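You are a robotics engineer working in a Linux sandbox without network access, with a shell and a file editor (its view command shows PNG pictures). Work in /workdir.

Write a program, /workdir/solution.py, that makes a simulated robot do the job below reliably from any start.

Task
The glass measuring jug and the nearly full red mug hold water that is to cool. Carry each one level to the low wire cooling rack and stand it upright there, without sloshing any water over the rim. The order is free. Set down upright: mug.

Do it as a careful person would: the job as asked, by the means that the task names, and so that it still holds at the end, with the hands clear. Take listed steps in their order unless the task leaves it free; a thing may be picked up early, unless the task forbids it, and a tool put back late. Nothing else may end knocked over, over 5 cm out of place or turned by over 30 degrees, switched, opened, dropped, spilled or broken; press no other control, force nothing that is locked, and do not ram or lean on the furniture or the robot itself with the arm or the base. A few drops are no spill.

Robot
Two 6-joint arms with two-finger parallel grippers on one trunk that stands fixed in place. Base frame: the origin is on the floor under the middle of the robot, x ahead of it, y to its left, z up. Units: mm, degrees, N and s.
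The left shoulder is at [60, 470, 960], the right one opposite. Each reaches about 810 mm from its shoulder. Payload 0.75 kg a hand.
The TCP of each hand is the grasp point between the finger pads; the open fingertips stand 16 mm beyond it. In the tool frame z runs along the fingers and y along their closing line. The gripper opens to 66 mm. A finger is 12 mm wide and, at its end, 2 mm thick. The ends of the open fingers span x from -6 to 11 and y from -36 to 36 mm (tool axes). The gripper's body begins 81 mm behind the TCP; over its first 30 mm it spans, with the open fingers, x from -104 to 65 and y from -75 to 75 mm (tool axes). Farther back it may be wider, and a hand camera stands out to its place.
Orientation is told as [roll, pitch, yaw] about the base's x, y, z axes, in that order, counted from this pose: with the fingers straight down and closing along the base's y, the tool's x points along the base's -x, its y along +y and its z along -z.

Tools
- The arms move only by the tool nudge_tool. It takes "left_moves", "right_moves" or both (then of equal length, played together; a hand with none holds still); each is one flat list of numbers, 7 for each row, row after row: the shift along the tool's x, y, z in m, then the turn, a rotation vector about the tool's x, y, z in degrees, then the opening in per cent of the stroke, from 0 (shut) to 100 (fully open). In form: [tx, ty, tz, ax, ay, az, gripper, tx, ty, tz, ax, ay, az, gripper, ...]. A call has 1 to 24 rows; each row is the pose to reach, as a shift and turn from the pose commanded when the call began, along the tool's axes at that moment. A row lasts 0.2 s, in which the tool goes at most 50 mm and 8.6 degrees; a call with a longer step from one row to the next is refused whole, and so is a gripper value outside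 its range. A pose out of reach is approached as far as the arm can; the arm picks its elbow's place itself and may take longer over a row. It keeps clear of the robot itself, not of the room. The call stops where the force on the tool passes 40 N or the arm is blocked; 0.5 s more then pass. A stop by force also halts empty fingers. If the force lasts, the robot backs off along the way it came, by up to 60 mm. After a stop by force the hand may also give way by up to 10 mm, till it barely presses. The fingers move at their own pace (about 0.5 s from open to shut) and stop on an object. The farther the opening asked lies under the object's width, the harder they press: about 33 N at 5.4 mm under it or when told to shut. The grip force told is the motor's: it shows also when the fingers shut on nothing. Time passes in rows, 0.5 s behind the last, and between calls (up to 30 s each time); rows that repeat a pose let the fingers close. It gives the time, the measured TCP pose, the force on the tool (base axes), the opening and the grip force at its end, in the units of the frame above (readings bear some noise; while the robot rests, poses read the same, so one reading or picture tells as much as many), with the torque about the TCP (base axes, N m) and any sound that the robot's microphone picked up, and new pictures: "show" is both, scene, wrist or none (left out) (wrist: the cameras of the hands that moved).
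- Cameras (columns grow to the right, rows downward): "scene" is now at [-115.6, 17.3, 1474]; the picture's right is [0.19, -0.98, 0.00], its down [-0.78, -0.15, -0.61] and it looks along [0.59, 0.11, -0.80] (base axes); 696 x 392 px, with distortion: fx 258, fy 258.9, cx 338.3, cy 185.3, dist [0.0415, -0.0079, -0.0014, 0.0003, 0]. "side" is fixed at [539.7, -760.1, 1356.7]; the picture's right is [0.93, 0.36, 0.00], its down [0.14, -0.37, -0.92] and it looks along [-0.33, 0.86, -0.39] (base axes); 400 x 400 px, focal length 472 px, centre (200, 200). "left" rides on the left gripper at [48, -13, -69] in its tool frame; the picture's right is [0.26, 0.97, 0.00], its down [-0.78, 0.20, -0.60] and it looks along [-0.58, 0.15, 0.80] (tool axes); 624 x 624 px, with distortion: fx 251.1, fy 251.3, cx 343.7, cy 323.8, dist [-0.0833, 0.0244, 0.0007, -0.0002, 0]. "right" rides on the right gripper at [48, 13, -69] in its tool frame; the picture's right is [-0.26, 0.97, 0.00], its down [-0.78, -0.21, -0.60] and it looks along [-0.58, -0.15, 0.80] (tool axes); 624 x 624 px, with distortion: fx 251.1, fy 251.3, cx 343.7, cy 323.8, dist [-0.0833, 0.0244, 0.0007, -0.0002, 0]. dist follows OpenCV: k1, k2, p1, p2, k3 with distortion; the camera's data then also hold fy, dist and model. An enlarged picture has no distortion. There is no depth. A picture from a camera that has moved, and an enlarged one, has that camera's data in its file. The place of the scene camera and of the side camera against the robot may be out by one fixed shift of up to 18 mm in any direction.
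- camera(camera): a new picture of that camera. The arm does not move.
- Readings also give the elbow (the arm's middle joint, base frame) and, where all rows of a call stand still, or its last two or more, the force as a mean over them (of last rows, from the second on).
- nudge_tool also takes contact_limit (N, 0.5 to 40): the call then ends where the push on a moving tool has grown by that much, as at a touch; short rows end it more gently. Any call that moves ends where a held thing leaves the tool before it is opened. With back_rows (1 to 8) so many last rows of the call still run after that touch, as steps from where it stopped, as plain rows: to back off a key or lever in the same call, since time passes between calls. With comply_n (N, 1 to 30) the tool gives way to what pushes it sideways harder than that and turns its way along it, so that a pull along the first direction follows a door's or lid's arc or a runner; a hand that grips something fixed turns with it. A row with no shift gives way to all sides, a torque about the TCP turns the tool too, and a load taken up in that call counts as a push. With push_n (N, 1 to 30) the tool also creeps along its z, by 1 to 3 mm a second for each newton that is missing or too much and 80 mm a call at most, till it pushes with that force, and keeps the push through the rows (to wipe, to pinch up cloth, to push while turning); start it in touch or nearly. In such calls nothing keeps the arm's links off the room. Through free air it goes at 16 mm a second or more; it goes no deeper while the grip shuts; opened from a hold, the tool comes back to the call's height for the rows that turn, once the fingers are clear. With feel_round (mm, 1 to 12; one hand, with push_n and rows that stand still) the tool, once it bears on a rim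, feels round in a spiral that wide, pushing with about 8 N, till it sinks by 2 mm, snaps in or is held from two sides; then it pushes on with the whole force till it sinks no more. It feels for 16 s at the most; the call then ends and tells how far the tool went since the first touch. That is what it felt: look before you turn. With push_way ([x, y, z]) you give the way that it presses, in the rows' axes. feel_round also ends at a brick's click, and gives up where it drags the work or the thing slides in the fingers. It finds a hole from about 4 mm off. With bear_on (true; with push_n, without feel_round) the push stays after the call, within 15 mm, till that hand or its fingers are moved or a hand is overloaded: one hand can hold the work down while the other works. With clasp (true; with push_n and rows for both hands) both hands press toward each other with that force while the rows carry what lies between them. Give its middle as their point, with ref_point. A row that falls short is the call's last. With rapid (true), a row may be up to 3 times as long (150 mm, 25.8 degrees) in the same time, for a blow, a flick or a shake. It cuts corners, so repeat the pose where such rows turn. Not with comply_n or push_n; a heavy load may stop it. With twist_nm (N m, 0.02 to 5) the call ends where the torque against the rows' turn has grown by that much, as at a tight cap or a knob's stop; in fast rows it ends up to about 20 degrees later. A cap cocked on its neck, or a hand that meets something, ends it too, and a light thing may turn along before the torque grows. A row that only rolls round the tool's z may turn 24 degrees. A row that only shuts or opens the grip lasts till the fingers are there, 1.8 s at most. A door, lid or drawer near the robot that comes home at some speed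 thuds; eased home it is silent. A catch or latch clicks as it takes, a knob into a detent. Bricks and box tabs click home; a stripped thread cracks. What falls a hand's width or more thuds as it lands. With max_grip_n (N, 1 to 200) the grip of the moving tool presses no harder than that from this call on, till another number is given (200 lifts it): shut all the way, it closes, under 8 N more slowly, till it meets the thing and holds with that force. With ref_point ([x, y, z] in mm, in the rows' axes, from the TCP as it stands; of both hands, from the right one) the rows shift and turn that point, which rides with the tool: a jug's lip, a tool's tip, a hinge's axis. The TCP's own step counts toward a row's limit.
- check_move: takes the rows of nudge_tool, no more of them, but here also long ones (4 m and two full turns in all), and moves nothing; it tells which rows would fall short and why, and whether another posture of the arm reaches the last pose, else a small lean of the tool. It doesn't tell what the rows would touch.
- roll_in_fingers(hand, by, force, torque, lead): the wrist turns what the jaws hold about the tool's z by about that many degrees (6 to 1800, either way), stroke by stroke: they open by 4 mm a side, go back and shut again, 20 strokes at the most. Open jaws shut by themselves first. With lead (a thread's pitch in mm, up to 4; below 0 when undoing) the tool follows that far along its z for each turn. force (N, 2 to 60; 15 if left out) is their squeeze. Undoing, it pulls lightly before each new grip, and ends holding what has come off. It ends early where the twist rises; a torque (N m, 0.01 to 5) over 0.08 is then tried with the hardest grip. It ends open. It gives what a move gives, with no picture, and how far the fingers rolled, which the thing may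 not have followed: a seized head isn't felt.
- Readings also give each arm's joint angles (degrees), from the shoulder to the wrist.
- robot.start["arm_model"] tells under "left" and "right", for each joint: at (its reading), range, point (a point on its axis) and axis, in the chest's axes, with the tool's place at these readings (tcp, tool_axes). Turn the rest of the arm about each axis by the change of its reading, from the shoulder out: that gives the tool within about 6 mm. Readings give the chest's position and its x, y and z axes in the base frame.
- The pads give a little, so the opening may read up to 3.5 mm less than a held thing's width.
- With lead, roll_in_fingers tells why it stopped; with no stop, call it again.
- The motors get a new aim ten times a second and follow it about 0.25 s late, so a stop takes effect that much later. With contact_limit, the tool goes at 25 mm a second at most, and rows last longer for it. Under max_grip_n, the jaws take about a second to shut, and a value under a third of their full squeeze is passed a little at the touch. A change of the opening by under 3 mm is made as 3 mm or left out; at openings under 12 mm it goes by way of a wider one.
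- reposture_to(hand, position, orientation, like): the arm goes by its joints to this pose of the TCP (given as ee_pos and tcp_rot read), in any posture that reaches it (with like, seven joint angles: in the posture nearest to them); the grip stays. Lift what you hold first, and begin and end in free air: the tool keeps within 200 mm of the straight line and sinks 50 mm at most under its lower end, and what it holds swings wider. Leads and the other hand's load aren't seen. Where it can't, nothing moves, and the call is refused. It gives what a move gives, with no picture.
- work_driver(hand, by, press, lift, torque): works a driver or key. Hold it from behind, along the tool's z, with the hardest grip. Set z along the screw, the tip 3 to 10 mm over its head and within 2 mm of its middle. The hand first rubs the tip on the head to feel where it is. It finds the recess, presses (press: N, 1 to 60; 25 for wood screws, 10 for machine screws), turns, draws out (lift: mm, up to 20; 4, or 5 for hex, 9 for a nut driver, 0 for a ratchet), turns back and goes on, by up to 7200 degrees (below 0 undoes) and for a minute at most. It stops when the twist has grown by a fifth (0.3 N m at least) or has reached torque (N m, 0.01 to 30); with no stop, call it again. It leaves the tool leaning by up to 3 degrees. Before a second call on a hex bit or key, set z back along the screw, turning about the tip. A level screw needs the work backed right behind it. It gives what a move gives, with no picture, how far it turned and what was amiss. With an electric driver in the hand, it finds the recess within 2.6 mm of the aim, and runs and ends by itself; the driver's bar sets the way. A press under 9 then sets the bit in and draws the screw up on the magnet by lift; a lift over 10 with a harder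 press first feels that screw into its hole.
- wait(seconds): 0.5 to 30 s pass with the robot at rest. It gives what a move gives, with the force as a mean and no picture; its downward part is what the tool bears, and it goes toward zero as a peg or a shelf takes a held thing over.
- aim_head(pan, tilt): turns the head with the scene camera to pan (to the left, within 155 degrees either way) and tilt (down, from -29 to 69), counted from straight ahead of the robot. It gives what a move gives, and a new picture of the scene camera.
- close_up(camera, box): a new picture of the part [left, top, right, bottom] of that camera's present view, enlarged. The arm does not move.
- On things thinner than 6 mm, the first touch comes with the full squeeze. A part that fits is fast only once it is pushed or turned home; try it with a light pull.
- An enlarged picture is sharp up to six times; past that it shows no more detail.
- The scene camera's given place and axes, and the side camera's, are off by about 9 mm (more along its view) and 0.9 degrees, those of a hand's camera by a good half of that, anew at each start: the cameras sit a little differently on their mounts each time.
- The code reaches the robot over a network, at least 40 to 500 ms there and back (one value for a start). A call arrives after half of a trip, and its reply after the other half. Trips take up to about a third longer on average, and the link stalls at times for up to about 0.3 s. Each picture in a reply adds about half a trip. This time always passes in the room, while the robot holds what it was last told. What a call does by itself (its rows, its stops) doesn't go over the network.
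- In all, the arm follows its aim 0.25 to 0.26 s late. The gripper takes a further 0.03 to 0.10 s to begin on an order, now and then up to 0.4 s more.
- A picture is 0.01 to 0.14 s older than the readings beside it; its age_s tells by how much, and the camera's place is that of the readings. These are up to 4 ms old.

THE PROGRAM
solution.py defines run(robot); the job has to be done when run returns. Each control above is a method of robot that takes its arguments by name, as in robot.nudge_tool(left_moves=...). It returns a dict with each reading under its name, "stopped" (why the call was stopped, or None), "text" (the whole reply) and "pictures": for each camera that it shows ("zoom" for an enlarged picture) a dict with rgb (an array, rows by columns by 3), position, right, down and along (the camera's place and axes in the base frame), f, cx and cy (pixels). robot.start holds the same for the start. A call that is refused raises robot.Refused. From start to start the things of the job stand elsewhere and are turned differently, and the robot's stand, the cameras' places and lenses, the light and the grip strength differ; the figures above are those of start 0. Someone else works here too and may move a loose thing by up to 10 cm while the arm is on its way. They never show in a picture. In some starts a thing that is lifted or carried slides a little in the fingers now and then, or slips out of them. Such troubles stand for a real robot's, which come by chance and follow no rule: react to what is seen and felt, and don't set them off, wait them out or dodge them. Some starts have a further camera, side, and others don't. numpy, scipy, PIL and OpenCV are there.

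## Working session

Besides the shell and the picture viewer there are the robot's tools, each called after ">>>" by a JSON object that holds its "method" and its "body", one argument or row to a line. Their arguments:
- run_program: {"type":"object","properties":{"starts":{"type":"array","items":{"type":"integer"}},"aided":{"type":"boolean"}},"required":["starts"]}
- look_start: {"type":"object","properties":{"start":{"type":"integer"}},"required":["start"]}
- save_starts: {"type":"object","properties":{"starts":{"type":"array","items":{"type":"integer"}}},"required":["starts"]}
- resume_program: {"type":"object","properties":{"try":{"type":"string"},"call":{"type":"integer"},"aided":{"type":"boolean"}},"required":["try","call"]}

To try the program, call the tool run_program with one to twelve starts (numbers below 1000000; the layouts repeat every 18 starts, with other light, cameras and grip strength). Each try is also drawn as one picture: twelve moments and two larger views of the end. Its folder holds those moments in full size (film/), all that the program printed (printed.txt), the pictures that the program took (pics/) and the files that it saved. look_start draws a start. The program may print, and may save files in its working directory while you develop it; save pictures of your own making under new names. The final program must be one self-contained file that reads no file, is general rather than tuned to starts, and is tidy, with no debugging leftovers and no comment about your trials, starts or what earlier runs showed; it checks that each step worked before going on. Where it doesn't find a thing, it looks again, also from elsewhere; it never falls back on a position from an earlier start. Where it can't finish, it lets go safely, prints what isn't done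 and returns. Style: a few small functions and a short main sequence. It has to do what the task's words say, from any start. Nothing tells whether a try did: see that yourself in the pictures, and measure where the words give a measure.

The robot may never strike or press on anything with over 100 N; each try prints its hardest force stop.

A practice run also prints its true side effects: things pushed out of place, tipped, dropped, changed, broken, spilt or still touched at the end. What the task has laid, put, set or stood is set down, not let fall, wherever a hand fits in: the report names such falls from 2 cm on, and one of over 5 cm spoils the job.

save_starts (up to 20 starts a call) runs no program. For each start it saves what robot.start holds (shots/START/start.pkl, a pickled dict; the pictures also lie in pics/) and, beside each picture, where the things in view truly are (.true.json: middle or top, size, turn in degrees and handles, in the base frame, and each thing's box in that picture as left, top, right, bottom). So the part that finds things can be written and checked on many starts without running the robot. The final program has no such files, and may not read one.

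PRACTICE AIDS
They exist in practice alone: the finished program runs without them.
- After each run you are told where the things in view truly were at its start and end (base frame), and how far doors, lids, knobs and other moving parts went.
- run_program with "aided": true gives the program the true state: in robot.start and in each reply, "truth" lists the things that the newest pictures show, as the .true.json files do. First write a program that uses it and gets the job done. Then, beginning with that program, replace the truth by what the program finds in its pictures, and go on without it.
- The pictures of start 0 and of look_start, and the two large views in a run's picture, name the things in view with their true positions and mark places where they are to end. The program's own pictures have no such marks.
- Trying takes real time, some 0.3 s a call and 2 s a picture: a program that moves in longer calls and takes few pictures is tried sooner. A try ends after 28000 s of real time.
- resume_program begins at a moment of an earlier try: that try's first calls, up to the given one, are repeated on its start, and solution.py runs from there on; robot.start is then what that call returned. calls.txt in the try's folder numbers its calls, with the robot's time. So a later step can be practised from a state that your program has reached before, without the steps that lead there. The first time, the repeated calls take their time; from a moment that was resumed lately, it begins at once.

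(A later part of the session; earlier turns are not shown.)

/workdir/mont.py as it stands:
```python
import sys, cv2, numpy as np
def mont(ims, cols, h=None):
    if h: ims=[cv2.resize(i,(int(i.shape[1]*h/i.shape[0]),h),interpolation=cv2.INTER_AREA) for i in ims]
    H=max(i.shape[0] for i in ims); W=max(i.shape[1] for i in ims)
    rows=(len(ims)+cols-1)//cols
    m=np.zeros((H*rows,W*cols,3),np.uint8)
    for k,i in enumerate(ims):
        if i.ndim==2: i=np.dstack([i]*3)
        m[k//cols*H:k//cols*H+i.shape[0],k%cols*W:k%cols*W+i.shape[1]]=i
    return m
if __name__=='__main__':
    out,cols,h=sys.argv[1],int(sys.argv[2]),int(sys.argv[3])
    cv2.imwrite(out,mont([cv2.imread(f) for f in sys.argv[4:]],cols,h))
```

```bash
cd /workdir && sed -n 1,340p solution.py
```

```text
"""Carry the glass measuring jug and the red mug level to the cooling rack and stand them on it.

Each vessel is pinched by its wall, between the rim and the water line. Units are mm and degrees.
A pose is [x, y, z, yaw, roll, lean]; a vessel's "foot" is the middle of its underside.
"""
from typing import NamedTuple

import cv2
import numpy as np
from scipy.spatial.transform import Rotation

COUNTER = 910.0
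AREA_X, AREA_Y = (200, 840), (-750, 840)    # the part of the counter that is searched
RACK_HEIGHT = 18.0
RACK_HALF = np.array([200.0, 130.0])
RACK_CORNERS = np.c_[RACK_HALF * [[-1, -1], [1, -1], [1, 1], [-1, 1], [-1, -1]], [RACK_HEIGHT] * 5]
RACK_SAFE = np.array([105.0, 45.0])         # half size of the part well inside the rack's feet
WIRE_PITCH = 12.5
CLEARANCE = 12.0                            # between a carried vessel and the counter
CARRY_SPEED, CROSSING_SPEED = 60, 150       # the rack's edge, where a slip would tip the vessel, is crossed briskly
FIRM_GRIP = 8.0                             # in newtons
HELD_CONTRAST = 0.25                        # enough for a circle that the fingers partly hide
MAX_TRIES = 10
LINK = 303.0                                # the length of upper arm and of forearm
WRIST_TO_TCP, TCP_TO_TIP = 200.0, 16.0
FRICTION = np.array([0.8, 0.36])            # by which shoulder and elbow trail their command
EASY_STRETCH, FULL_STRETCH = 550.0, 585.0   # shoulder to wrist, with the elbow well bent and nearly straight
# Weights of log red, green and blue. Granite and grey are alike in ORANGE, the jug's print and grey in YELLOW.
BRIGHT, RED, ORANGE, YELLOW = (0.2, 0.3, 0.5), (1, -0.75, -0.25), (1, -1.7, 0.7), (-0.5, 1.85, -1.35)
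UP = np.array([0.0, 0.0, 1.0])
FINGERS_DOWN = np.diag([-1.0, 1.0, -1.0])
# A fingertip's outline as the hand camera sees it, in tool axes, y counted from its pad.
FINGER_OUTLINE = np.array([[-12.3, 2.6, -20], [-1, 0, 16], [8.8, 0, 16], [8.8, 1.8, 16], [14.6, 11.3, -10]])


class Trouble(Exception):
    """A step did not work out."""


# ---------------------------------------------------------------- geometry

def turn(yaw):
    return Rotation.from_euler("z", yaw, degrees=True).as_matrix()


def way(yaw):
    angle = np.radians(yaw)
    return np.stack([np.cos(angle), np.sin(angle), 0 * angle], -1)


def bearing(vector):
    return np.degrees(np.arctan2(vector[1], vector[0]))


def wrap(angle):
    return (angle + 180) % 360 - 180


def axes(pose):
    return Rotation.from_euler("ZXY", pose[3:], degrees=True).as_matrix() @ FINGERS_DOWN


def with_axes(pose, tool):
    """That pose with these tool axes, its angles changed as little as can be."""
    angles = Rotation.from_matrix(tool @ FINGERS_DOWN).as_euler("ZXY", degrees=True)
    return pose + np.r_[0, 0, 0, wrap(angles - pose[3:])]


def raised(pose, by):
    return pose + [0, 0, by, 0, 0, 0]


def eased(share):
    return (1 - np.cos(np.pi * np.minimum(share, 1))) / 2


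def polyline(corners, counts):
    return np.concatenate([np.linspace(a, b, n, endpoint=False) for a, b, n in zip(corners, corners[1:], counts)])


def arc(radius, height, first=0, last=360):
    return way(np.arange(first, last, 3.0)) * radius + UP * height


# ---------------------------------------------------------------- the things

class Vessel(NamedTuple):
    name: str
    height: float
    foot_radius: float
    circle: np.ndarray      # pale inside, redder outside: the mug's rim, the jug's water line
    marks: np.ndarray       # painted points that tell the turn, with the handle on the x axis
    wall_radius: float      # where the fingers pinch
    wall_slant: float       # the wall's taper plus what the pads give under the load
    depth: float            # of the fingertips under the rim
    headroom: float         # between its foot and the rack when it is carried over it


JUG_SCALES = np.concatenate([arc(46.6 + 0.138 * h, h, first, last) for first, last, heights in (
    (253, 327, (23, 37, 50, 62, 74)), (282, 297, (87,)), (103, 167, (25, 42, 57, 71)), (116, 142, (88,)))
    for h in heights])
MUG_GLAZE = np.concatenate([arc(37, h) for h in range(5, 95, 3)] + [
    arc(43 + r * np.cos(a), 53 + r * np.sin(a), -3, 4) for r in (28, 33) for a in np.arange(-1.5, 1.5, 0.1)])
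JUG = Vessel("jug", 111, 47, arc(47.8, 35.3), JUG_SCALES, 57.5, 11, 38, 17)
MUG = Vessel("mug", 95, 39, arc(37.5, 94.0), MUG_GLAZE, 37.0, 3, 19, 12)
VESSELS = (JUG, MUG)


class Spot(NamedTuple):
    """Where a thing stands and how it is turned."""
    foot: np.ndarray
    yaw: float


def outside_rack(rack, point):
    """The distance of a point from the rack's edge, negative over the rack."""
    beyond = np.abs((point - rack.foot) @ turn(rack.yaw))[:2] - RACK_HALF
    return np.linalg.norm(np.maximum(beyond, 0)) + min(beyond.max(), 0)


def stands_on(rack, vessel, spot):
    return bool(rack and spot) and outside_rack(rack, spot.foot) < -vessel.foot_radius - 15


# ---------------------------------------------------------------- pictures

def sample(image, pixels):
    flat = np.float32(pixels).reshape(-1, pixels.shape[-2], 2)
    return cv2.remap(image, flat, None, cv2.INTER_LINEAR).reshape(pixels.shape[:-1] + image.shape[2:])


def blur(image, sigma):
    return cv2.GaussianBlur(np.float32(image), (0, 0), sigma)


class View:
    """A picture with the camera that took it."""

    def __init__(self, pic):
        self.rgb = pic["rgb"]
        self.place = np.array(pic["position"], float)
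        self.axes = np.column_stack([pic["right"], pic["down"], pic["along"]])
        self.lens = np.array([[pic["f"], 0, pic["cx"]], [0, pic.get("fy", pic["f"]), pic["cy"]], [0, 0, 1.0]])
        self.dist = np.array(pic.get("dist", np.zeros(5)), float)

    def project(self, points):
        seen = (points - self.place) @ self.axes
        x, y = np.moveaxis(seen[..., :2] / np.maximum(seen[..., 2:], 1), -1, 0)
        k1, k2, p1, p2, k3 = self.dist
        r2 = np.minimum(x * x + y * y, 3)
        gain = 1 + r2 * (k1 + r2 * (k2 + r2 * k3)) + 2 * (p1 * y + p2 * x)
        return np.stack([x * gain + p2 * r2, y * gain + p1 * r2], -1) @ self.lens[:2, :2] + self.lens[:2, 2]

    def on_level(self, pixels, z):
        flat = cv2.undistortPoints(np.float64(pixels).reshape(-1, 1, 2), self.lens, self.dist)[:, 0]
        rays = np.c_[flat, np.ones(len(flat))] @ self.axes.T
        return self.place + rays * (z - self.place[2]) / rays[:, 2:]

    def tint(self, weights):
        return np.log(np.float32(self.rgb) + 8) @ np.float32(weights)


# ---------------------------------------------------------------- finding things from afar

def survey(robot, whole, span=AREA_Y, pieces=3):
    """The head's close-ups of the counter, joined and flattened into one view of 1 mm a pixel."""
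    x, y = np.mgrid[AREA_X[1]:AREA_X[0]:-1.0, span[1]:span[0]:-1.0]
    top, strips = COUNTER + RACK_HEIGHT, []
    for ground in np.array_split(np.dstack([x, y, np.full_like(x, top)]), pieces, axis=1):
        pixels = np.clip(whole.project(ground[::10, ::10]).reshape(-1, 2), 0, whole.rgb.shape[1::-1])
        close = whole
        if np.ptp(pixels, axis=0).min() > 30:
            box = [int(edge) for edge in (*pixels.min(0), *pixels.max(0))]
            close = View(robot.close_up(camera="scene", box=box)["pictures"]["zoom"])
        strips.append(sample(close.rgb, close.project(ground)))
    return View({"rgb": np.hstack(strips), "position": whole.place, "right": [0, -1, 0], "down": [-1, 0, 0],
                 "along": -UP, "f": whole.place[2] - top, "cx": span[1] - whole.place[1],
                 "cy": AREA_X[1] - whole.place[0]})


def wire_strength(flat):
    """How strongly each pixel shows the rack's evenly spaced wires, and the yaw across them."""
    fine = np.clip(flat.tint(BRIGHT) - blur(flat.tint(BRIGHT), 5), -0.4, 0.4)
    power = np.abs(np.fft.rfft2(fine, (2048, 2048)))
    waves = np.concatenate([way(np.arange(0, 180, 0.25))[:, :2] / (scale * WIRE_PITCH)
                            for scale in np.arange(0.93, 1.07, 0.004)])
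    wave = waves[np.prod([power[tuple(np.int32(np.rint(2048 * k * waves.T)))] for k in (1, 2)], 0).argmax()]
    phase = 2 * np.pi * np.tensordot(wave, np.indices(fine.shape), 1)
    wires = sum(k * np.hypot(blur(fine * np.cos(k * phase), 12), blur(fine * np.sin(k * phase), 12)) for k in (1, 2))
    return wires / np.median(wires[wires > 0.001]), bearing(wave)


def find_rack(flat, before):
    """The rectangle that the wires fill. The spot seen before is kept unless another fits clearly better."""
    wires, yaw = wire_strength(flat)
    corners = RACK_CORNERS @ turn(yaw).T
    shape = cv2.fillConvexPoly(np.zeros((481, 481)), np.int32(240.5 - corners[:, 1::-1]), 1)
    filled = cv2.filter2D(np.clip(wires - 1.3, 0, 1), -1, shape / shape.sum(), borderType=cv2.BORDER_CONSTANT)
    _, share, _, middle = cv2.minMaxLoc(filled)
    enough = sample(filled, flat.project(before.foot + [UP * RACK_HEIGHT]))[0] + 0.07 if before else 0.8
    if share < max(enough, 0.6):
        return before
    near = flat.on_level(middle, COUNTER + RACK_HEIGHT)[0] - UP * RACK_HEIGHT
    foot, _ = fit_outline(flat, -wires / 4, polyline(corners, (20, 13, 20, 13))[None], near, (30, 30, 0))
    return Spot(np.r_[foot[:2], COUNTER], yaw)


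def paint_mask(view, vessel):
    """Where the picture has the mug's red glaze or the jug's thin orange strokes."""
    orange = blur(view.tint(ORANGE), 1.2)
    glaze = np.clip(5 * (orange - 0.45), 0, 1)
    if vessel is MUG:
        return blur(glaze, 2)
    near_mug = cv2.dilate(cv2.erode(glaze, np.ones((25, 25))), np.ones((181, 181)))
    strokes = cv2.morphologyEx(orange, cv2.MORPH_TOPHAT, np.ones((35, 35)))
    lit = blur(view.rgb[..., 0], 1.2) > 0.6 * np.percentile(view.rgb[..., 0], 85)
    return blur(np.clip(7 * (strokes - 0.1), 0, 1) * lit * (1 - near_mug), 2)


def match_vessel(flat, paint, vessel, pixel, floor):
    """The spot near a pixel where the vessel's paint and its pale inside match best, and their likeness."""
    foot = flat.on_level(pixel, floor + 50)[0] - UP * 50
    corner = np.subtract(pixel, 130)

    def likeness(image, expected):
        window = cv2.getRectSubPix(image, (421, 421), pixel)
        return cv2.matchTemplate(window, blur(expected, 2), cv2.TM_CCOEFF_NORMED)

    inside = cv2.fillConvexPoly(np.zeros((261, 261)), np.int32(flat.project(foot + vessel.circle) - corner), 1)
    water = likeness(-blur(flat.tint(YELLOW), 3), inside) if vessel is JUG else 0
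    matches = []
    for yaw in range(0, 360, 8):
        painted = np.zeros_like(inside)
        column, row = np.int32(flat.project(foot + vessel.marks @ turn(yaw).T) - corner).clip(0, 260).T
        painted[row, column] = 1
        painted = cv2.dilate(painted, np.ones((5, 5))) * (1 - inside if vessel is MUG else 1)
        _, score, _, shift = cv2.minMaxLoc(likeness(paint, painted) + water / 2)
        matches.append((score, yaw, shift))
    score, yaw, shift = max(matches)
    return Spot(flat.on_level(np.add(pixel, shift) - 80, floor + 50)[0] - UP * 50, yaw), score


def find_vessel(flat, vessel, rack):
    """Match the upright vessel wherever much of its paint is seen; None if it is not there."""
    paint = paint_mask(flat, vessel)
    amount = blur(paint, 25)
    for _ in range(5):
        _, most, _, pixel = cv2.minMaxLoc(amount)
        cv2.circle(amount, pixel, 60, 0, -1)
        on_rack = bool(rack) and outside_rack(rack, flat.on_level(pixel, COUNTER + 60)[0]) < 0
        spot, likeness = match_vessel(flat, paint, vessel, pixel, COUNTER + on_rack * RACK_HEIGHT)
        if most > 0.02 and likeness > (0.6 if vessel is JUG else 0.88):
            return spot
    return None


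# ---------------------------------------------------------------- measuring with the hand camera

def best_on_grid(score, middle, half, step):
    ticks = [np.arange(-h, h + 1e-6, step) for h, _ in np.broadcast(half, middle)]
    grid = middle + np.stack(np.meshgrid(*ticks), -1).reshape(-1, len(middle))
    scores = np.concatenate([score(grid[i:i + 1000]) for i in range(0, len(grid), 1000)])
    return grid[scores.argmax()], scores.max()


def fit_outline(view, image, outlines, shift, reach):
    """Shift outlines in space till the image rises across them; gives the shift and the contrast (0 to 1)."""
    for half, step, width in ((reach, 2, 2.5), (3, 0.6, 1.5), (0.8, 0.2, 1)):
        smooth = blur(image, 0.7 * width)

        def contrast(shifts):
            line = view.project(outlines + shifts[:, None, None])
            across = np.gradient(line, axis=-2)[..., ::-1] * [-1, 1]
            across *= width / (np.linalg.norm(across, axis=-1, keepdims=True) + 1e-9)
            return np.tanh(sample(smooth, line + across) - sample(smooth, line - across)).mean((1, 2))

        shift, score = best_on_grid(contrast, shift, np.minimum(half, reach), step)
    return shift, score


def find_foot(view, vessel, near, reach, least_contrast=0.5):
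    """The vessel's foot from its circle in a view from above, or None if it is not within reach of that place."""
    gain = 25 if vessel is JUG else 6
    foot, contrast = fit_outline(view, gain * view.tint(RED), vessel.circle[None], near, reach)
    return foot if contrast > least_contrast else None


def find_yaw(view, vessel, foot):
    """The vessel's turn in a view from above: that at which the most of its marks fall on paint."""
    paint = paint_mask(view, vessel)
    return max(range(0, 360, 4), key=lambda yaw: sample(paint, view.project(foot + vessel.marks @ turn(yaw).T)).sum())


def find_up(first, second):
    """The true vertical in the second view, from how the counter's grain shifts between two views."""
    sift = cv2.SIFT_create(contrastThreshold=0.02)
    (marks_a, looks_a), (marks_b, looks_b) = (sift.detectAndCompute(v.rgb, None) for v in (first, second))
    pairs = [m for m, rival in cv2.BFMatcher().knnMatch(looks_a, looks_b, k=2) if m.distance < 0.8 * rival.distance]
    a = first.on_level([marks_a[m.queryIdx].pt for m in pairs], COUNTER)
    b = second.on_level([marks_b[m.trainIdx].pt for m in pairs], COUNTER)
    grain = (np.linalg.norm(a - b, axis=1) < 25) & (np.linalg.norm((b - second.place)[:, :2], axis=1) < 300)
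    if grain.sum() < 60:
        raise Trouble("the hand camera sees too little of the counter")
    a, b = a[grain] - first.place, b[grain] - second.place
    plane, _ = cv2.findHomography(b[:, :2] / b[:, 2:], a[:, :2] / a[:, 2:], cv2.RANSAC, 0.002)
    return max((n.ravel() for n in cv2.decomposeHomographyMat(plane, np.eye(3))[3]), key=lambda n: n[2])


# ---------------------------------------------------------------- the arms

class Arm:
    """One arm with its hand camera. Moves are counted from the readings, which takes out the joints' sag."""

    def __init__(self, robot, side):
        self.robot, self.side, self.reply = robot, side, robot.start
        self.shoulder = np.add(robot.start["chest position"], robot.start["arm_model"][side]["point"][1])
        self.skew = np.eye(3)       # the hand's true tilt against its reading; it goes round with the arm
        self.mount = np.zeros(3)    # the camera's true place against the one that is told, in tool axes
        self.aim, self.lead, self.opening = np.zeros(6), np.zeros(2), 100
        self.aim = self.reading()

    def read(self, what):
        return np.array(self.reply[f"{self.side}_{what}"])

    def reading(self):
        tool = Rotation.from_euler("xyz", self.read("tcp_rot"), degrees=True).as_matrix() @ FINGERS_DOWN
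        return with_axes(np.r_[self.read("ee_pos"), self.aim[3:]], tool)

    def heading(self, point):
        return bearing(point[:3] - self.shoulder)

    def skew_at(self, pose):
        return turn(self.heading(pose)) @ self.skew @ turn(-self.heading(pose))

    def pose(self):
        reading = self.reading()
        return with_axes(reading, self.skew_at(reading) @ axes(reading))

    def as_read(self, pose):
        return with_axes(pose, self.skew_at(pose).T @ axes(pose))
```

```bash
cd /workdir && sed -n 340,670p solution.py
```

```text
        return with_axes(pose, self.skew_at(pose).T @ axes(pose))

    def wrist(self, pose):
        return pose[:3] - WRIST_TO_TCP * axes(pose)[:, 2]

    def stretch(self, pose):
        return np.linalg.norm(self.wrist(self.as_read(pose)) - self.shoulder)

    def joints(self, aim):
        """How far the upper arm is raised, and the forearm against it."""
        reach = self.wrist(aim) - self.shoulder
        bend = np.arccos(min(1, np.linalg.norm(reach) / (2 * LINK)))
        return np.degrees([np.arcsin(reach[2] / np.linalg.norm(reach)) + bend, -2 * bend])

    def holds(self):
        return self.opening == 0 and self.read("finger_gap") > 1.5

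    def advance(self, aim):
        """The pose to command for this next aim: shoulder and elbow go ahead by what friction holds back."""
        self.lead = np.clip(self.lead + 10 * (self.joints(aim) - self.joints(self.aim)), -FRICTION, FRICTION)
        self.aim = aim
        heading = self.heading(self.wrist(aim))
        upper_arm, at_shoulder, at_elbow = Rotation.from_rotvec(
            np.outer([self.joints(aim)[0], *self.lead], way(heading - 90)), degrees=True).as_matrix()
        elbow = upper_arm @ way(heading) * LINK
        tcp = self.shoulder + at_shoulder @ (elbow + at_elbow @ (aim[:3] - self.shoulder - elbow))
        return tcp, at_shoulder @ at_elbow @ axes(aim)

    def play(self, aims, openings):
        for i in range(0, len(aims), 24):
            origin, frame = self.advance(self.aim)
            rows = [[*(tcp - origin) @ frame / 1000, *Rotation.from_matrix(frame.T @ tool).as_rotvec(degrees=True), gap]
                    for (tcp, tool), gap in zip(map(self.advance, aims[i:i + 24]), openings[i:i + 24])]
            self.reply = self.robot.nudge_tool(**{f"{self.side}_moves": np.ravel(rows).tolist()})
            self.opening = rows[-1][-1]
            if self.reply["stopped"] or "out of reach" in self.reply["text"]:
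                self.aim, self.lead = self.reading(), np.zeros(2)
                raise Trouble(self.reply["stopped"] or f"the {self.side} hand fell short")

    def move(self, goal, speed=100):
        """Go to a pose, easing in and out. A load gains its height early; an empty hand spins about its length."""
        change = self.as_read(goal) - self.reading()
        seconds = max(np.linalg.norm(change[:3]) / speed, 4.2 * np.linalg.norm(change[3:]) / min(speed, 100))
        rows = np.arange(int(seconds / 0.2) + 3)
        ease = eased(rows / rows[-1])
        aims = self.aim + np.outer(ease, change)
        if self.holds():
            aims[:, 2] = self.aim[2] + change[2] * np.maximum(ease, eased(rows * speed / 225))
        else:
            spin = np.exp(1j * np.radians(aims[:, 3]))
            tilt = np.interp(ease, (0, 1), (aims[:, 4:] @ [1, 1j] * spin)[[0, -1]]) / spin
            aims[:, 4:] = np.c_[tilt.real, tilt.imag]
        self.play(aims[1:], [self.opening] * rows[-1])

    def settle(self, goal, within, speed=25):
        for _ in range(5):
            if np.abs(goal - self.pose()).max() > within:
                self.move(goal, speed)

    def fingers(self, *openings):
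        self.play([self.aim] * len(openings), openings)

    def park(self):
        """Go up, then aside, out of the head's view of the counter."""
        if self.pose()[2] < COUNTER + 180:
            rising = self.pose()
            rising[:3] -= 30 * way(self.heading(rising))
            self.move(raised(rising, COUNTER + 200 - rising[2]))
        self.opening = 100
        self.settle(np.array([300, 1.15 * self.shoulder[1], COUNTER + 265, 0, 0, -5]), 25, 100)

    def look(self):
        view = View(self.robot.camera(camera=self.side)["pictures"][self.side])
        pose, told = self.pose(), axes(self.reading())
        view.place = pose[:3] + axes(pose) @ (told.T @ (view.place - pose[:3]) + self.mount)
        view.axes = axes(pose) @ told.T @ view.axes
        return view

    def calibrate(self, views):
        """Find the camera's true place from the fingertips in these views, and the true tilt from the last two."""
        pose, tool = self.pose(), axes(self.pose())
        edge = polyline(FINGER_OUTLINE, (24, 8, 2, 24)) + [0, self.read("finger_gap") / 2, 0]
        tips = pose[:3] + np.array([edge * [1, -1, 1], edge[::-1]]) @ tool.T
        brightness = 3 * np.max([view.tint(BRIGHT) for view in views], axis=0)
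        shift, contrast = fit_outline(views[-1], brightness, tips, np.zeros(3), 22)
        tilt = Rotation.align_vectors([UP], [find_up(*views[-2:]) @ turn(self.heading(pose))])[0]
        if contrast < 0.55 or tilt.magnitude() > np.radians(15):
            raise Trouble(f"the {self.side} hand camera could not be calibrated")
        self.mount = self.mount - tool.T @ shift
        self.skew = tilt.as_matrix() @ self.skew


# ---------------------------------------------------------------- planning

class Grip(NamedTuple):
    vessel: Vessel
    side: int       # 1 if the vessel lies toward the tool's +y, else -1
    lean: float

    def pose(self, foot, yaw):
        """The hand's pose when it pinches the wall of the vessel standing at that foot."""
        vessel, lean = self.vessel, np.radians(self.lean)
        ahead = 6 - (vessel.depth - TCP_TO_TIP) * np.sin(lean)
        height = vessel.height - vessel.depth + TCP_TO_TIP * np.cos(lean)
        tcp = foot + turn(yaw) @ [ahead, -self.side * vessel.wall_radius, height]
        return np.r_[tcp, yaw, self.side * vessel.wall_slant, self.lean]

    def yaws(self, arm, foot):
        """The hand's yaws that take the wall on the shoulder's side, with the camera over the vessel."""
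        return arm.heading(foot) - self.side * np.arange(80, 151, 5)

    def easiest_yaw(self, arm, foot):
        return min(self.yaws(arm, foot), key=lambda yaw: arm.stretch(self.pose(foot, yaw)))


def choose_goal(arm, rack, other):
    """The safe place on the rack nearest to the shoulder that leaves room for the other vessel's handle."""
    def cost(foot):
        crowding = max(0, 200 - np.linalg.norm((foot - other.foot)[:2])) if other else 0
        return np.linalg.norm(foot - arm.shoulder) + 10 * crowding

    steps = np.linspace(-1, 1, 11)
    places = (rack.foot + turn(rack.yaw) @ [*RACK_SAFE * (a, b), RACK_HEIGHT] for a in steps for b in steps)
    return min(places, key=cost)


def choose_grip(arm, vessel, spot, goal):
    """A grip and its yaw: away from handle and spout, and leaning no more than the reach demands."""
    options = []
    for grip in (Grip(vessel, side, lean) for side in (1, -1) for lean in range(8, 41, 4)):
        last_yaw = grip.easiest_yaw(arm, goal)
        last_stretch = arm.stretch(raised(grip.pose(goal, last_yaw), 30))
        for yaw in grip.yaws(arm, spot.foot):
            stretch = max(last_stretch, arm.stretch(raised(grip.pose(spot.foot, yaw), 40)))
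            toward_handle = abs(wrap(2 * (yaw - spot.yaw))) / 2
            cost = 5 * max(0, stretch - EASY_STRETCH) + 2 * max(0, toward_handle - 20) + grip.lean
            options.append((cost + 0.05 * abs(yaw - last_yaw), yaw, grip))
    _, yaw, grip = min(options, key=lambda option: option[0])
    return grip, yaw


# ---------------------------------------------------------------- the steps

def sight(view, vessel, near, reach, least_contrast=0.5):
    foot = find_foot(view, vessel, near, reach, least_contrast)
    if foot is None:
        raise Trouble(f"the {vessel.name} is not where it was seen")
    return foot


def look_down(arm, grip, foot, yaw, back, height):
    """The view with the hand camera about over the vessel, the hand rolled outward as the reach demands."""
    place = foot + turn(yaw) @ [back, -10 * grip.side, grip.vessel.height + height]
    poses = (np.r_[place, yaw, grip.side * roll, 22] for roll in range(4, 41, 4))
    arm.move(min(poses, key=lambda pose: max(arm.stretch(pose), EASY_STRETCH)))
    return arm.look()


def search(arm, vessel):
    """Look for the vessel from above, over that arm's half of the counter. The mug's rim could pass for the jug."""
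    side = np.sign(arm.shoulder[1])
    for x, y in ((350, 480), (490, 480), (490, 320), (350, 320), (350, 160), (490, 160)):
        below = np.array([x, side * y, COUNTER + RACK_HEIGHT / 2])
        view = look_down(arm, Grip(JUG, -side, 0), below, arm.heading(below) + side * 110, 40, 135)
        foot = find_foot(view, vessel, below, (100, 100, 14), 0.67)
        if foot is not None and (vessel is MUG or find_foot(view, MUG, foot, 40, 0.67) is None):
            return Spot(foot, find_yaw(view, vessel, foot))
    return None


def find_things(robot, arms, rack, left_at):
    """The rack's spot and the vessels' spots by name. Each counts as where the hand left it unless seen elsewhere."""
    spots = dict(left_at)
    for pan in (2, 22, -18):
        flat = survey(robot, View(robot.aim_head(pan=pan, tilt=46)["pictures"]["scene"]))
        rack = find_rack(flat, rack)
        for vessel in VESSELS:
            known, seen = spots[vessel.name], find_vessel(flat, vessel, rack)
            if not known or (seen and np.linalg.norm(seen.foot - known.foot) > 70):
                spots[vessel.name] = seen
        if rack and all(spots.values()):
            return rack, spots
    for arm in arms:
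        for vessel in VESSELS:
            spots[vessel.name] = spots[vessel.name] or attempt(search, arm, vessel)
        attempt(Arm.park, arm)
    return rack, spots


def inspect(arm, vessel, spot, goal):
    """Look at the vessel from above, choose the grip and calibrate the hand in the posture for it."""
    parked = arm.look()
    grip, yaw = choose_grip(arm, vessel, spot, goal)
    view = look_down(arm, grip, spot.foot, yaw, 40, 135)
    foot = sight(view, vessel, spot.foot, (80, 80, 16))
    grip, yaw = choose_grip(arm, vessel, Spot(foot, find_yaw(view, vessel, foot)), goal)
    arm.calibrate([parked, look_down(arm, grip, foot, yaw, 70, 115), look_down(arm, grip, foot, yaw, 15, 60)])
    return grip, sight(arm.look(), vessel, foot, (50, 50, 30)), yaw


def pinch(arm, grip, foot, yaw):
    """Come down astride the wall by sight and close gently; gives the vessel's foot."""
    for height in (grip.vessel.depth + 20, grip.vessel.depth - 6):
        arm.settle(raised(grip.pose(foot, yaw), height), 6, 50)
        foot = sight(arm.look(), grip.vessel, foot, 12)
    arm.settle(grip.pose(foot, yaw), 1.2)
    if np.abs(arm.pose() - grip.pose(foot, yaw)).max() > 5:
        raise Trouble(f"the fingers did not get astride the {grip.vessel.name}'s wall")
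    arm.fingers(45, 40, 35, 30, 25, 20, 15, 10, 0, 0)
    if not 2 < arm.read("finger_gap") < 11:
        raise Trouble(f"the fingers did not close on the {grip.vessel.name}'s wall")
    return sight(arm.look(), grip.vessel, foot, 8, HELD_CONTRAST)


def check_hold(arm, vessel, in_hand):
    """How far the held vessel has sunk in the fingers since its foot was at that place in tool axes."""
    if not arm.holds():
        raise Trouble(f"the {vessel.name} left the fingers")
    foot = arm.pose()[:3] + axes(arm.pose()) @ in_hand
    sunk = max(0, foot[2] - sight(arm.look(), vessel, foot - 10 * UP, (1, 1, 16), HELD_CONTRAST)[2])
    if sunk > 2 + vessel.depth / 4:
        raise Trouble(f"the {vessel.name} slid {sunk:.0f} mm in the fingers")
    return sunk


def track_rack(robot, head, rack):
    return find_rack(survey(robot, head, round(rack.foot[1]) + np.array([-400, 400]), 1), rack)


def carry_leg(arm, goal, speed):
    """Move the load to that pose. If stopped with a firm hold, go back, so as not to put it across the rack's edge."""
    start = arm.pose()
    try:
        arm.move(goal, speed)
    except Trouble:
        if arm.holds() and arm.read("grasp_force") > FIRM_GRIP:
            arm.move(raised(start, goal[2] - start[2]), CARRY_SPEED)
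        raise


def carry(arm, head, grip, foot, yaw, rack, other):
    """Bring the vessel level and low to the rack's edge, then up and over it, watching it and the rack."""
    rack_top = foot[2] + (RACK_HEIGHT if outside_rack(rack, foot) > 0 else 0)
    seat = arm.pose() - grip.pose(foot, yaw)
    in_hand = (foot - arm.pose()[:3]) @ axes(arm.pose())
    foot = foot + CLEARANCE * UP
    arm.settle(grip.pose(foot, yaw) + seat, 4)
    for _ in range(20):
        rack = track_rack(arm.robot, head, rack)
        goal = np.r_[choose_goal(arm, rack, other)[:2], rack_top + grip.vessel.headroom]
        last_yaw, left = grip.easiest_yaw(arm, goal), np.linalg.norm(goal - foot)
        if left < 1:
            return
        if arm.stretch(grip.pose(goal, last_yaw)) > FULL_STRETCH:
            raise Trouble(f"the rack is out of reach with this grip on the {grip.vessel.name}")
        sunk = check_hold(arm, grip.vessel, in_hand)
        room = outside_rack(rack, foot) - grip.vessel.foot_radius - 35
        if room < 15:
            foot, speed = goal, CROSSING_SPEED
        else:
            foot, speed = foot + min(room, 80) / left * (goal - foot) * [1, 1, 0], CARRY_SPEED
        yaw = min(grip.yaws(arm, foot), key=lambda option: abs(option - last_yaw))
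        carry_leg(arm, raised(grip.pose(foot, yaw) + seat, sunk), speed)
    raise Trouble(f"the {grip.vessel.name} did not get to the rack")


def set_down(arm):
    """Lower in small steps till the vessel bears on what is under it and the hand no longer follows, then ease off."""
    pose = arm.pose()
    heights = [pose[2]]
    while arm.holds() and (len(heights) < 4 or heights[-4] - heights[-1] > 2):
        arm.move(raised(pose, heights[-1] - 3 - pose[2]), 15)
        heights.append(arm.pose()[2])
    arm.move(raised(arm.pose(), 1))


def let_go(arm, vessel):
    """Stand the vessel down, open slowly and draw the fingers straight up; gives its spot if it is seen upright."""
    if arm.holds():
        attempt(set_down, arm)
        arm.fingers(15, 20, 25, 30, 40, 50)
    clear = COUNTER + RACK_HEIGHT + vessel.height + 32
    if arm.pose()[2] < clear:
        arm.settle(raised(arm.pose(), clear - arm.pose()[2]), 6, 40)
    view = arm.look()
    foot = find_foot(view, vessel, np.r_[arm.pose()[:2], COUNTER + 10], (70, 70, 20))
    return None if foot is None else Spot(foot, find_yaw(view, vessel, foot))


def transfer(arm, vessel, spot, rack, other):
    head = View(arm.robot.camera(camera="scene")["pictures"]["scene"])
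    grip, foot, yaw = inspect(arm, vessel, spot, choose_goal(arm, rack, other))
    carry(arm, head, grip, pinch(arm, grip, foot, yaw), yaw, rack, other)


def attempt(step, arm, *args):
    """What the step gives, or None after telling what went wrong in it."""
    try:
        return step(arm, *args)
    except (Trouble, arm.robot.Refused, cv2.error) as trouble:
        print(f"{step.__name__}: {trouble}")
        return None


def run(robot):
    arms, rack = [Arm(robot, "left"), Arm(robot, "right")], None
    left_at = {vessel.name: None for vessel in VESSELS}
    tries = dict.fromkeys(left_at, 0)
    while True:
        for arm in arms:
            attempt(Arm.park, arm)
        rack, spots = find_things(robot, arms, rack, left_at)
        waiting = [vessel for vessel in VESSELS if not stands_on(rack, vessel, spots[vessel.name])]
        vessel = next((vessel for vessel in waiting if spots[vessel.name] and tries[vessel.name] < MAX_TRIES), None)
        if not (vessel and rack):
            break
        tries[vessel.name] += 1
        spot = spots.pop(vessel.name)
        arm = min(arms, key=lambda arm: np.linalg.norm(spot.foot - arm.shoulder))
        attempt(transfer, arm, vessel, spot, rack, *spots.values())
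        left_at[vessel.name] = attempt(let_go, arm, vessel)
    for vessel in waiting:
        print(f"Not done: the {vessel.name} is not seen standing on the rack.")
```

```bash
cd /workdir && cat t_gap.py; echo ------; cat off.py; echo ------; cat parts/devlog.py; echo -----; cat ed.py; echo ----; ls runs | tail -40; ls runs | wc -l
```

```text
from off import *
from core import *
import re
def vec(s): return np.array([float(x) for x in re.findall(r'-?\d+\.?\d*',s)])
OFF={'jug':17,'mug':-19}; E={'jug':[],'mug':[]}
for d in sys.argv[1:]:
    L=pickle.load(open(d+'/log.pkl','rb'))
    tr=None
    for n,st,kw,r in L:
        tr=tr or thing(r,'rack')
    R=Spot(np.r_[tr['centre'][:2],910],tr['yaw'])
    lines=open(d+'/notes.txt').read().split('\n'); head={}; done=set()
    for i,l in enumerate(lines):
        if 'find_rack Spot' in l:
            x=vec(l.replace('float64','')); rack=Spot(x[:3],x[3])
        if 'match_vessel' in l:
            head[l.split()[1]]=vec(l)[:3]
        if 'pinch>fingers' in l:
            name='jug' if l.split()[2]=='l' else 'mug'
            if name in done: continue
            done.add(name)
            t=vec(l.split('gap')[1])[1:]
            hand=vec(lines[i+1])[:3]
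            T=outside_rack(R,t[:3]+OFF[name]*way(t[3]))
            E[name].append((outside_rack(rack,hand)-T,outside_rack(rack,head[name])-T,T))
for k in E:
    e=np.array(E[k]); print(k); print(np.int32(np.rint(e.T))); print(e.mean(0),e.std(0))
------
import sys, json, glob, pickle, time, os
sys.path.insert(0,'parts')
from mont import mont
import numpy as np, cv2
np.set_printoptions(precision=1, suppress=True, linewidth=200)
def pic(f):
    p=json.load(open(f[:-4]+'.json')); p['rgb']=cv2.imread(f)[...,::-1].copy(); return p
def show(ims,cols,h=None,f='my/a.png'):
    cv2.imwrite(f,mont([i[...,::-1] if i.ndim==3 else i for i in ims],cols,h))
def thing(r, name):
    for t in r.get('truth', r.get('things',[])):
        if name in t['name'] and 'centre' in t: return t
def truth0(s,name): return thing(json.load(open(f'shots/{s%18}/pics/000_scene.true.json')),name)
------


import pickle, sys, traceback
np.set_printoptions(precision=1, suppress=True, linewidth=220)
LOG = []
OUT = open('notes.txt', 'w')
def note(*a):
    print(*a, file=OUT, flush=True)
class Spy:
    def __init__(s, robot):
        s._r, s.start, s.Refused = robot, robot.start, robot.Refused
        s.truth = {}; s.see(robot.start)
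    def see(s, r):
        for t in r.get('truth', []):
            if 'centre' in t: s.truth[t['name'].split()[-1]] = t
    def __getattr__(s, name):
        def call(**kw):
            r = getattr(s._r, name)(**kw)
            s.see(r)
            st = [f.name for f in traceback.extract_stack() if f.filename.endswith('solution.py') and f.name not in ('run', '_run', 'call', 'play')]
            LOG.append((name, st, kw, r))
            if name == 'nudge_tool':
                sd = 'left' if 'left_moves' in kw else 'right'
                t = s.truth.get('jug' if sd == 'left' else 'mug')
                note(f"#{len(LOG)} {r['time']:.0f}s", sd[0], '>'.join(st[-3:]), np.array(r[sd+'_ee_pos']), 'j', np.int32(r[sd+'_joint angles'])[[1,3,5,6]], f"|F| {np.linalg.norm(r[sd+'_contact_force']):.0f} Fz {r[sd+'_contact_force'][2]:.0f} gap", r[sd+'_finger_gap'], r['stopped'] or '', *((np.array(t['centre']), t['yaw'], 'tilt', t['tilt']) if t else ()))
            return r
        return call
def spy(name, fmt):
    f = globals()[name]
    def call(*a, **k):
        r = f(*a, **k)
        note('   ', name, *fmt(r, *a))
        return r
    call.__name__ = name
    globals()[name] = call
spy('fit_outline', lambda r, v, im, o, near, reach: (r[0], 'd', r[0] - near, f'c {r[1]:.2f}'))
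spy('find_rack', lambda r, f, b: (r, 'kept' if r is b else 'NEW') if r is not b else ('kept',))
spy('match_vessel', lambda r, f, p, v, *a: (v.name, r[0].foot, r[0].yaw, round(r[1], 2)))
spy('check_hold', lambda r, arm, v, f: (v.name, f'sunk {r:.1f}'))
spy('find_yaw', lambda r, *a: (r,))
spy('find_up', lambda r, *a: (np.degrees(r[:2]),))
spy('choose_grip', lambda r, arm, v, sp, goal: (r[0].side, 'lean', r[0].lean, 'yaw', round(r[1]), 'goal', goal, 'stretch', round(arm.stretch(r[0].pose(sp.foot, r[1]))), round(arm.stretch(r[0].pose(goal, r[0].easiest_yaw(arm, goal))))))
_run = run
def run(robot):
    try:
        _run(Spy(robot))
    finally:
        out = []
        for n, st, kw, r in LOG:
            r = dict(r); r['pictures'] = {c: {k: v for k, v in p.items() if k != 'rgb'} for c, p in r.get('pictures', {}).items()}
            out.append((n, st, kw, r))
        pickle.dump(out, open('log.pkl', 'wb'))

# ARMS
-----
s=open('parts/core.py').read()
def rep(a,b,n=1):
    global s
    assert a in s, a
    s=s.replace(a,b) if n==0 else s.replace(a,b,n)
def between(a,b,new):
    global s
    i=s.index(a); j=s.index(b,i) if b else len(s); s=s[:i]+new+s[j:]
def save():
    open('parts/core.py','w').write(s); compile(s,'core','exec')
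    open('solution.py','w').write(s+open('parts/devlog.py').read())
----
064_start338
064_start340
064_start341
065_start1
065_start11
065_start14
065_start15
065_start16
065_start17
065_start8
065_start9
066_start16
067_start16
068_start16
069_start16
070_start16
071_start400
071_start401
071_start402
071_start403
071_start404
071_start405
071_start406
071_start407
071_start408
071_start409
071_start410
071_start411
072_start137911
072_start3571
072_start402386
072_start412
072_start413
072_start414
072_start415
072_start416
072_start417
072_start48260
072_start655003
072_start970128
236
```

```bash
cd /workdir && ls runs | cut -d_ -f1 | uniq -c | tr '\n' ';'; echo; for d in runs/0[4-7]*; do [ -f $d/log.pkl ] && echo -n "$(basename $d) "; done; echo; python3 t_gap.py runs/063_* runs/064_* runs/065_*; ls runs/072_start137911 runs/072_start137911/pics | tr '\n' ' '; cat runs/072_start137911/printed.txt
```

```text
      1 002;      1 003;      1 004;      6 005;      1 006;      1 007;     12 008;     10 009;      2 010;      6 011;     12 012;      6 013;      6 014;      3 015;      6 016;      2 017;      3 018;      2 019;     12 020;     12 021;      1 022;      1 023;      1 024;      1 025;      1 026;      8 027;      1 028;      1 029;     12 030;      1 031;      1 032;      1 033;      4 034;      1 035;      1 036;      1 037;      1 038;      1 039;      1 040;      1 041;      1 042;      1 043;      1 044;      1 045;      1 046;      1 047;      1 048;      1 049;      1 050;      1 051;      1 052;      1 053;      1 054;      1 055;      1 056;      1 057;      1 058;      9 059;      1 060;      1 061;      1 062;     12 063;     12 064;      8 065;      1 066;      1 067;      1 068;      1 069;      1 070;     12 071;     12 072;
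059_start306 059_start307 059_start308 059_start309 059_start310 059_start311 059_start312 059_start313 059_start314 063_start307 063_start309 063_start314 063_start315 063_start316 063_start317 063_start318 063_start319 063_start320 063_start321 063_start322 063_start323 064_start324 064_start325 064_start326 064_start327 064_start328 064_start329 064_start330 064_start331 064_start336 064_start338 064_start340 064_start341 065_start1 065_start11 065_start14 065_start15 065_start16 065_start17 065_start8 065_start9 
jug
[[-10 -12  17   5   2   9  -4 -14   4   8 -11 -21  -8 -27   9 -19 -30  -5  10  22 -10  -1 -10   8 -14   2 -28 -13 -23 -20 -16  21]
 [  7 -11 -16  -3   2  10  -2  14  11  -7   2 -15  -4  -8  10   7   9 -13  26 -10   0  -1 -12 -18 -11 -10   0  -6  -5   9  -4  -1]
 [186 232 130 160 202 149 280 144 173 119 152 149 203 187 202 233 172 128 203 202 280 177 152 147 187 149 175 119 150 149 130 159]]
[ -5.5  -1.5 174.3] [14.1  9.9 40.3]
mug
[[  6  14  -8   2  -1  -6  10   9  -9  -9   7  20  15  24  -8  24  37   2 -22 -24  13  -4   9  -7  11   2  15  12  25  21  22 -15]
 [ -2   6 -14 -14   5  11  -7   0 -10  10  -6   5  12  13  -1   1  15   4 -11  -4  -9  -5  -5   6 -10   4 -10  12   0  16  -3 -12]
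 [ 90  97  89 143 139  59  80 113 163 111 110 123 188  93 163  96 111 233 131 137  81 163 110 123  94  59 163 109 110 123  89 144]]
[  5.9  -0.  119.9] [14.2  8.9 36.8]
runs/072_start137911: calls.txt film film.png pics printed.txt solution.py  runs/072_start137911/pics: 000_left.json 000_left.png 000_right.json 000_right.png 000_scene.json 000_scene.png 000_side.json 000_side.png 005_scene.json 005_scene.png 006_zoom.json 006_zoom.png 007_zoom.json 007_zoom.png 008_zoom.json 008_zoom.png 009_scene.json 009_scene.png 010_left.json 010_left.png 013_left.json 013_left.png 015_left.json 015_left.png 018_left.json 018_left.png 019_left.json 019_left.png 022_left.json 022_left.png 024_left.json 024_left.png 028_left.json 028_left.png 032_zoom.json 032_zoom.png 033_left.json 033_left.png 036_zoom.json 036_zoom.png 037_left.json 037_left.png 039_zoom.json 039_zoom.png 053_left.json 053_left.png 057_scene.json 057_scene.png 058_zoom.json 058_zoom.png 059_zoom.json 059_zoom.png 060_zoom.json 060_zoom.png 061_scene.json 061_scene.png 062_right.json 062_right.png 066_right.json 066_right.png 072_right.json 072_right.png 074_right.json 074_right.png 075_right.json 075_right.png 078_right.json 078_right.png 080_right.json 080_right.png 085_right.json 085_right.png 088_zoom.json 088_zoom.png 089_right.json 089_right.png 091_zoom.json 091_zoom.png 093_right.json 093_right.png 096_right.json 096_right.png 100_scene.json 100_scene.png 101_zoom.json 101_zoom.png 102_zoom.json 102_zoom.png 103_zoom.json 103_zoom.png 104_scene.json 104_scene.png 105_right.json 105_right.png 109_right.json 109_right.png 114_right.json 114_right.png 116_right.json 116_right.png 117_right.json 117_right.png 120_right.json 120_right.png 122_right.json 122_right.png 125_right.json 125_right.png 127_zoom.json 127_zoom.png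 129_right.json 129_right.png 131_zoom.json 131_zoom.png 141_right.json 141_right.png 145_scene.json 145_scene.png 146_zoom.json 146_zoom.png 147_zoom.json 147_zoom.png 148_zoom.json 148_zoom.png transfer: stopped in row 5 (right hand): the held thing left the tool; the commanded pose is now the measured one
```

```bash
cd /workdir && python3 mont.py my/a.png 2 520 runs/072_start137911/pics/085_right.png runs/072_start137911/pics/089_right.png runs/072_start137911/pics/093_right.png runs/072_start137911/pics/096_right.png; sed -n 78,100p runs/072_start137911/calls.txt | cut -c1-260
```

```text
78 151.2 s nudge_tool
79 151.7 s camera
80 155.6 s nudge_tool
81 160.5 s nudge_tool
82 161.9 s aim_head
83 162.6 s close_up
84 163.2 s close_up
85 163.9 s close_up
86 165.8 s camera
87 166.4 s camera
88 172.4 s nudge_tool
89 176.2 s nudge_tool
90 176.6 s camera
91 184.8 s nudge_tool
92 190.5 s nudge_tool
93 192.2 s nudge_tool
94 192.6 s camera
95 194.8 s nudge_tool
96 195.2 s camera
97 196.8 s camera
98 200.7 s nudge_tool
99 201.1 s camera
100 203.1 s nudge_tool
```

View /workdir/my/a.png

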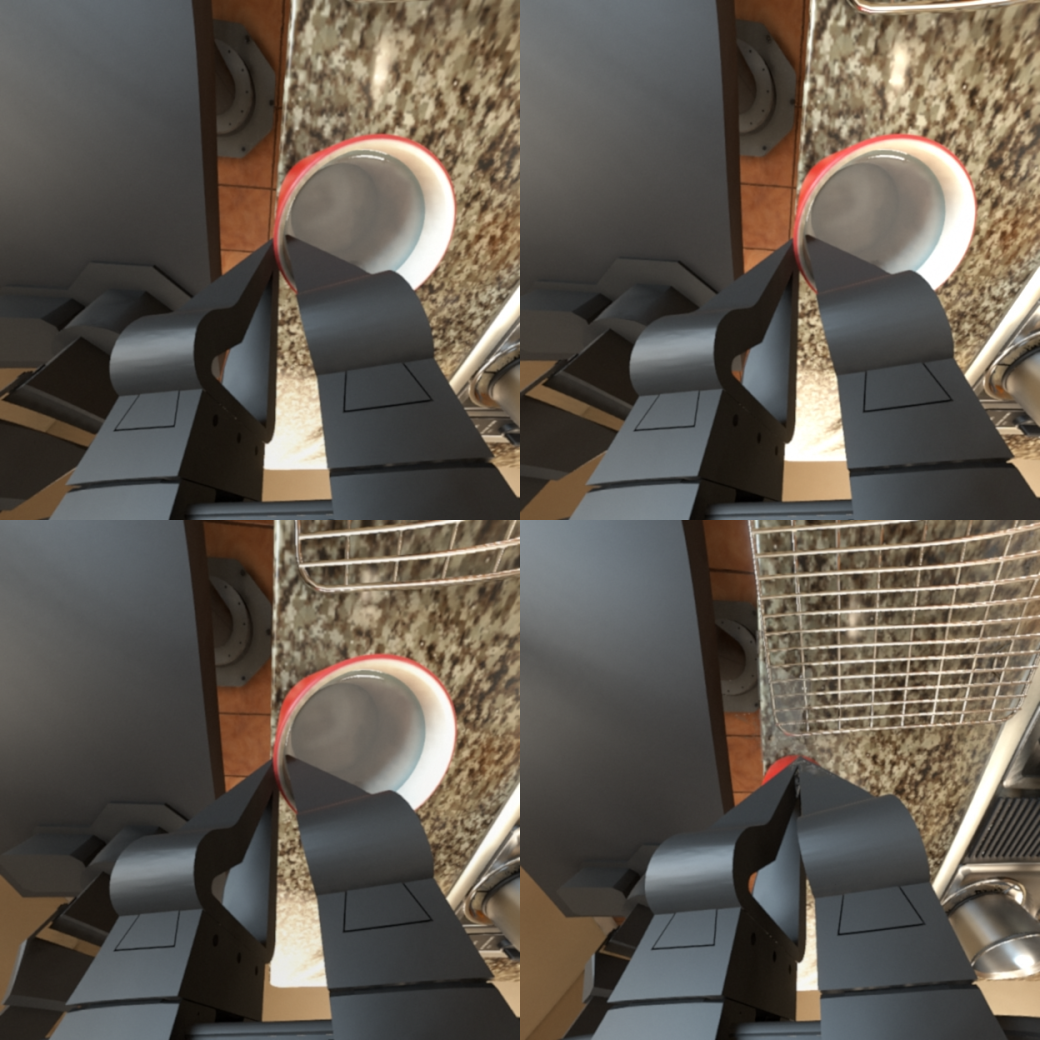

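```bash
cd /workdir && cmp solution.py final_v3.py && cmp parts/core.py final_v3.py && echo same; ls -la my/a.png
```

```text
same
-rw-r--r-- 1 agent agent 1524458 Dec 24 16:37 my/a.png
```

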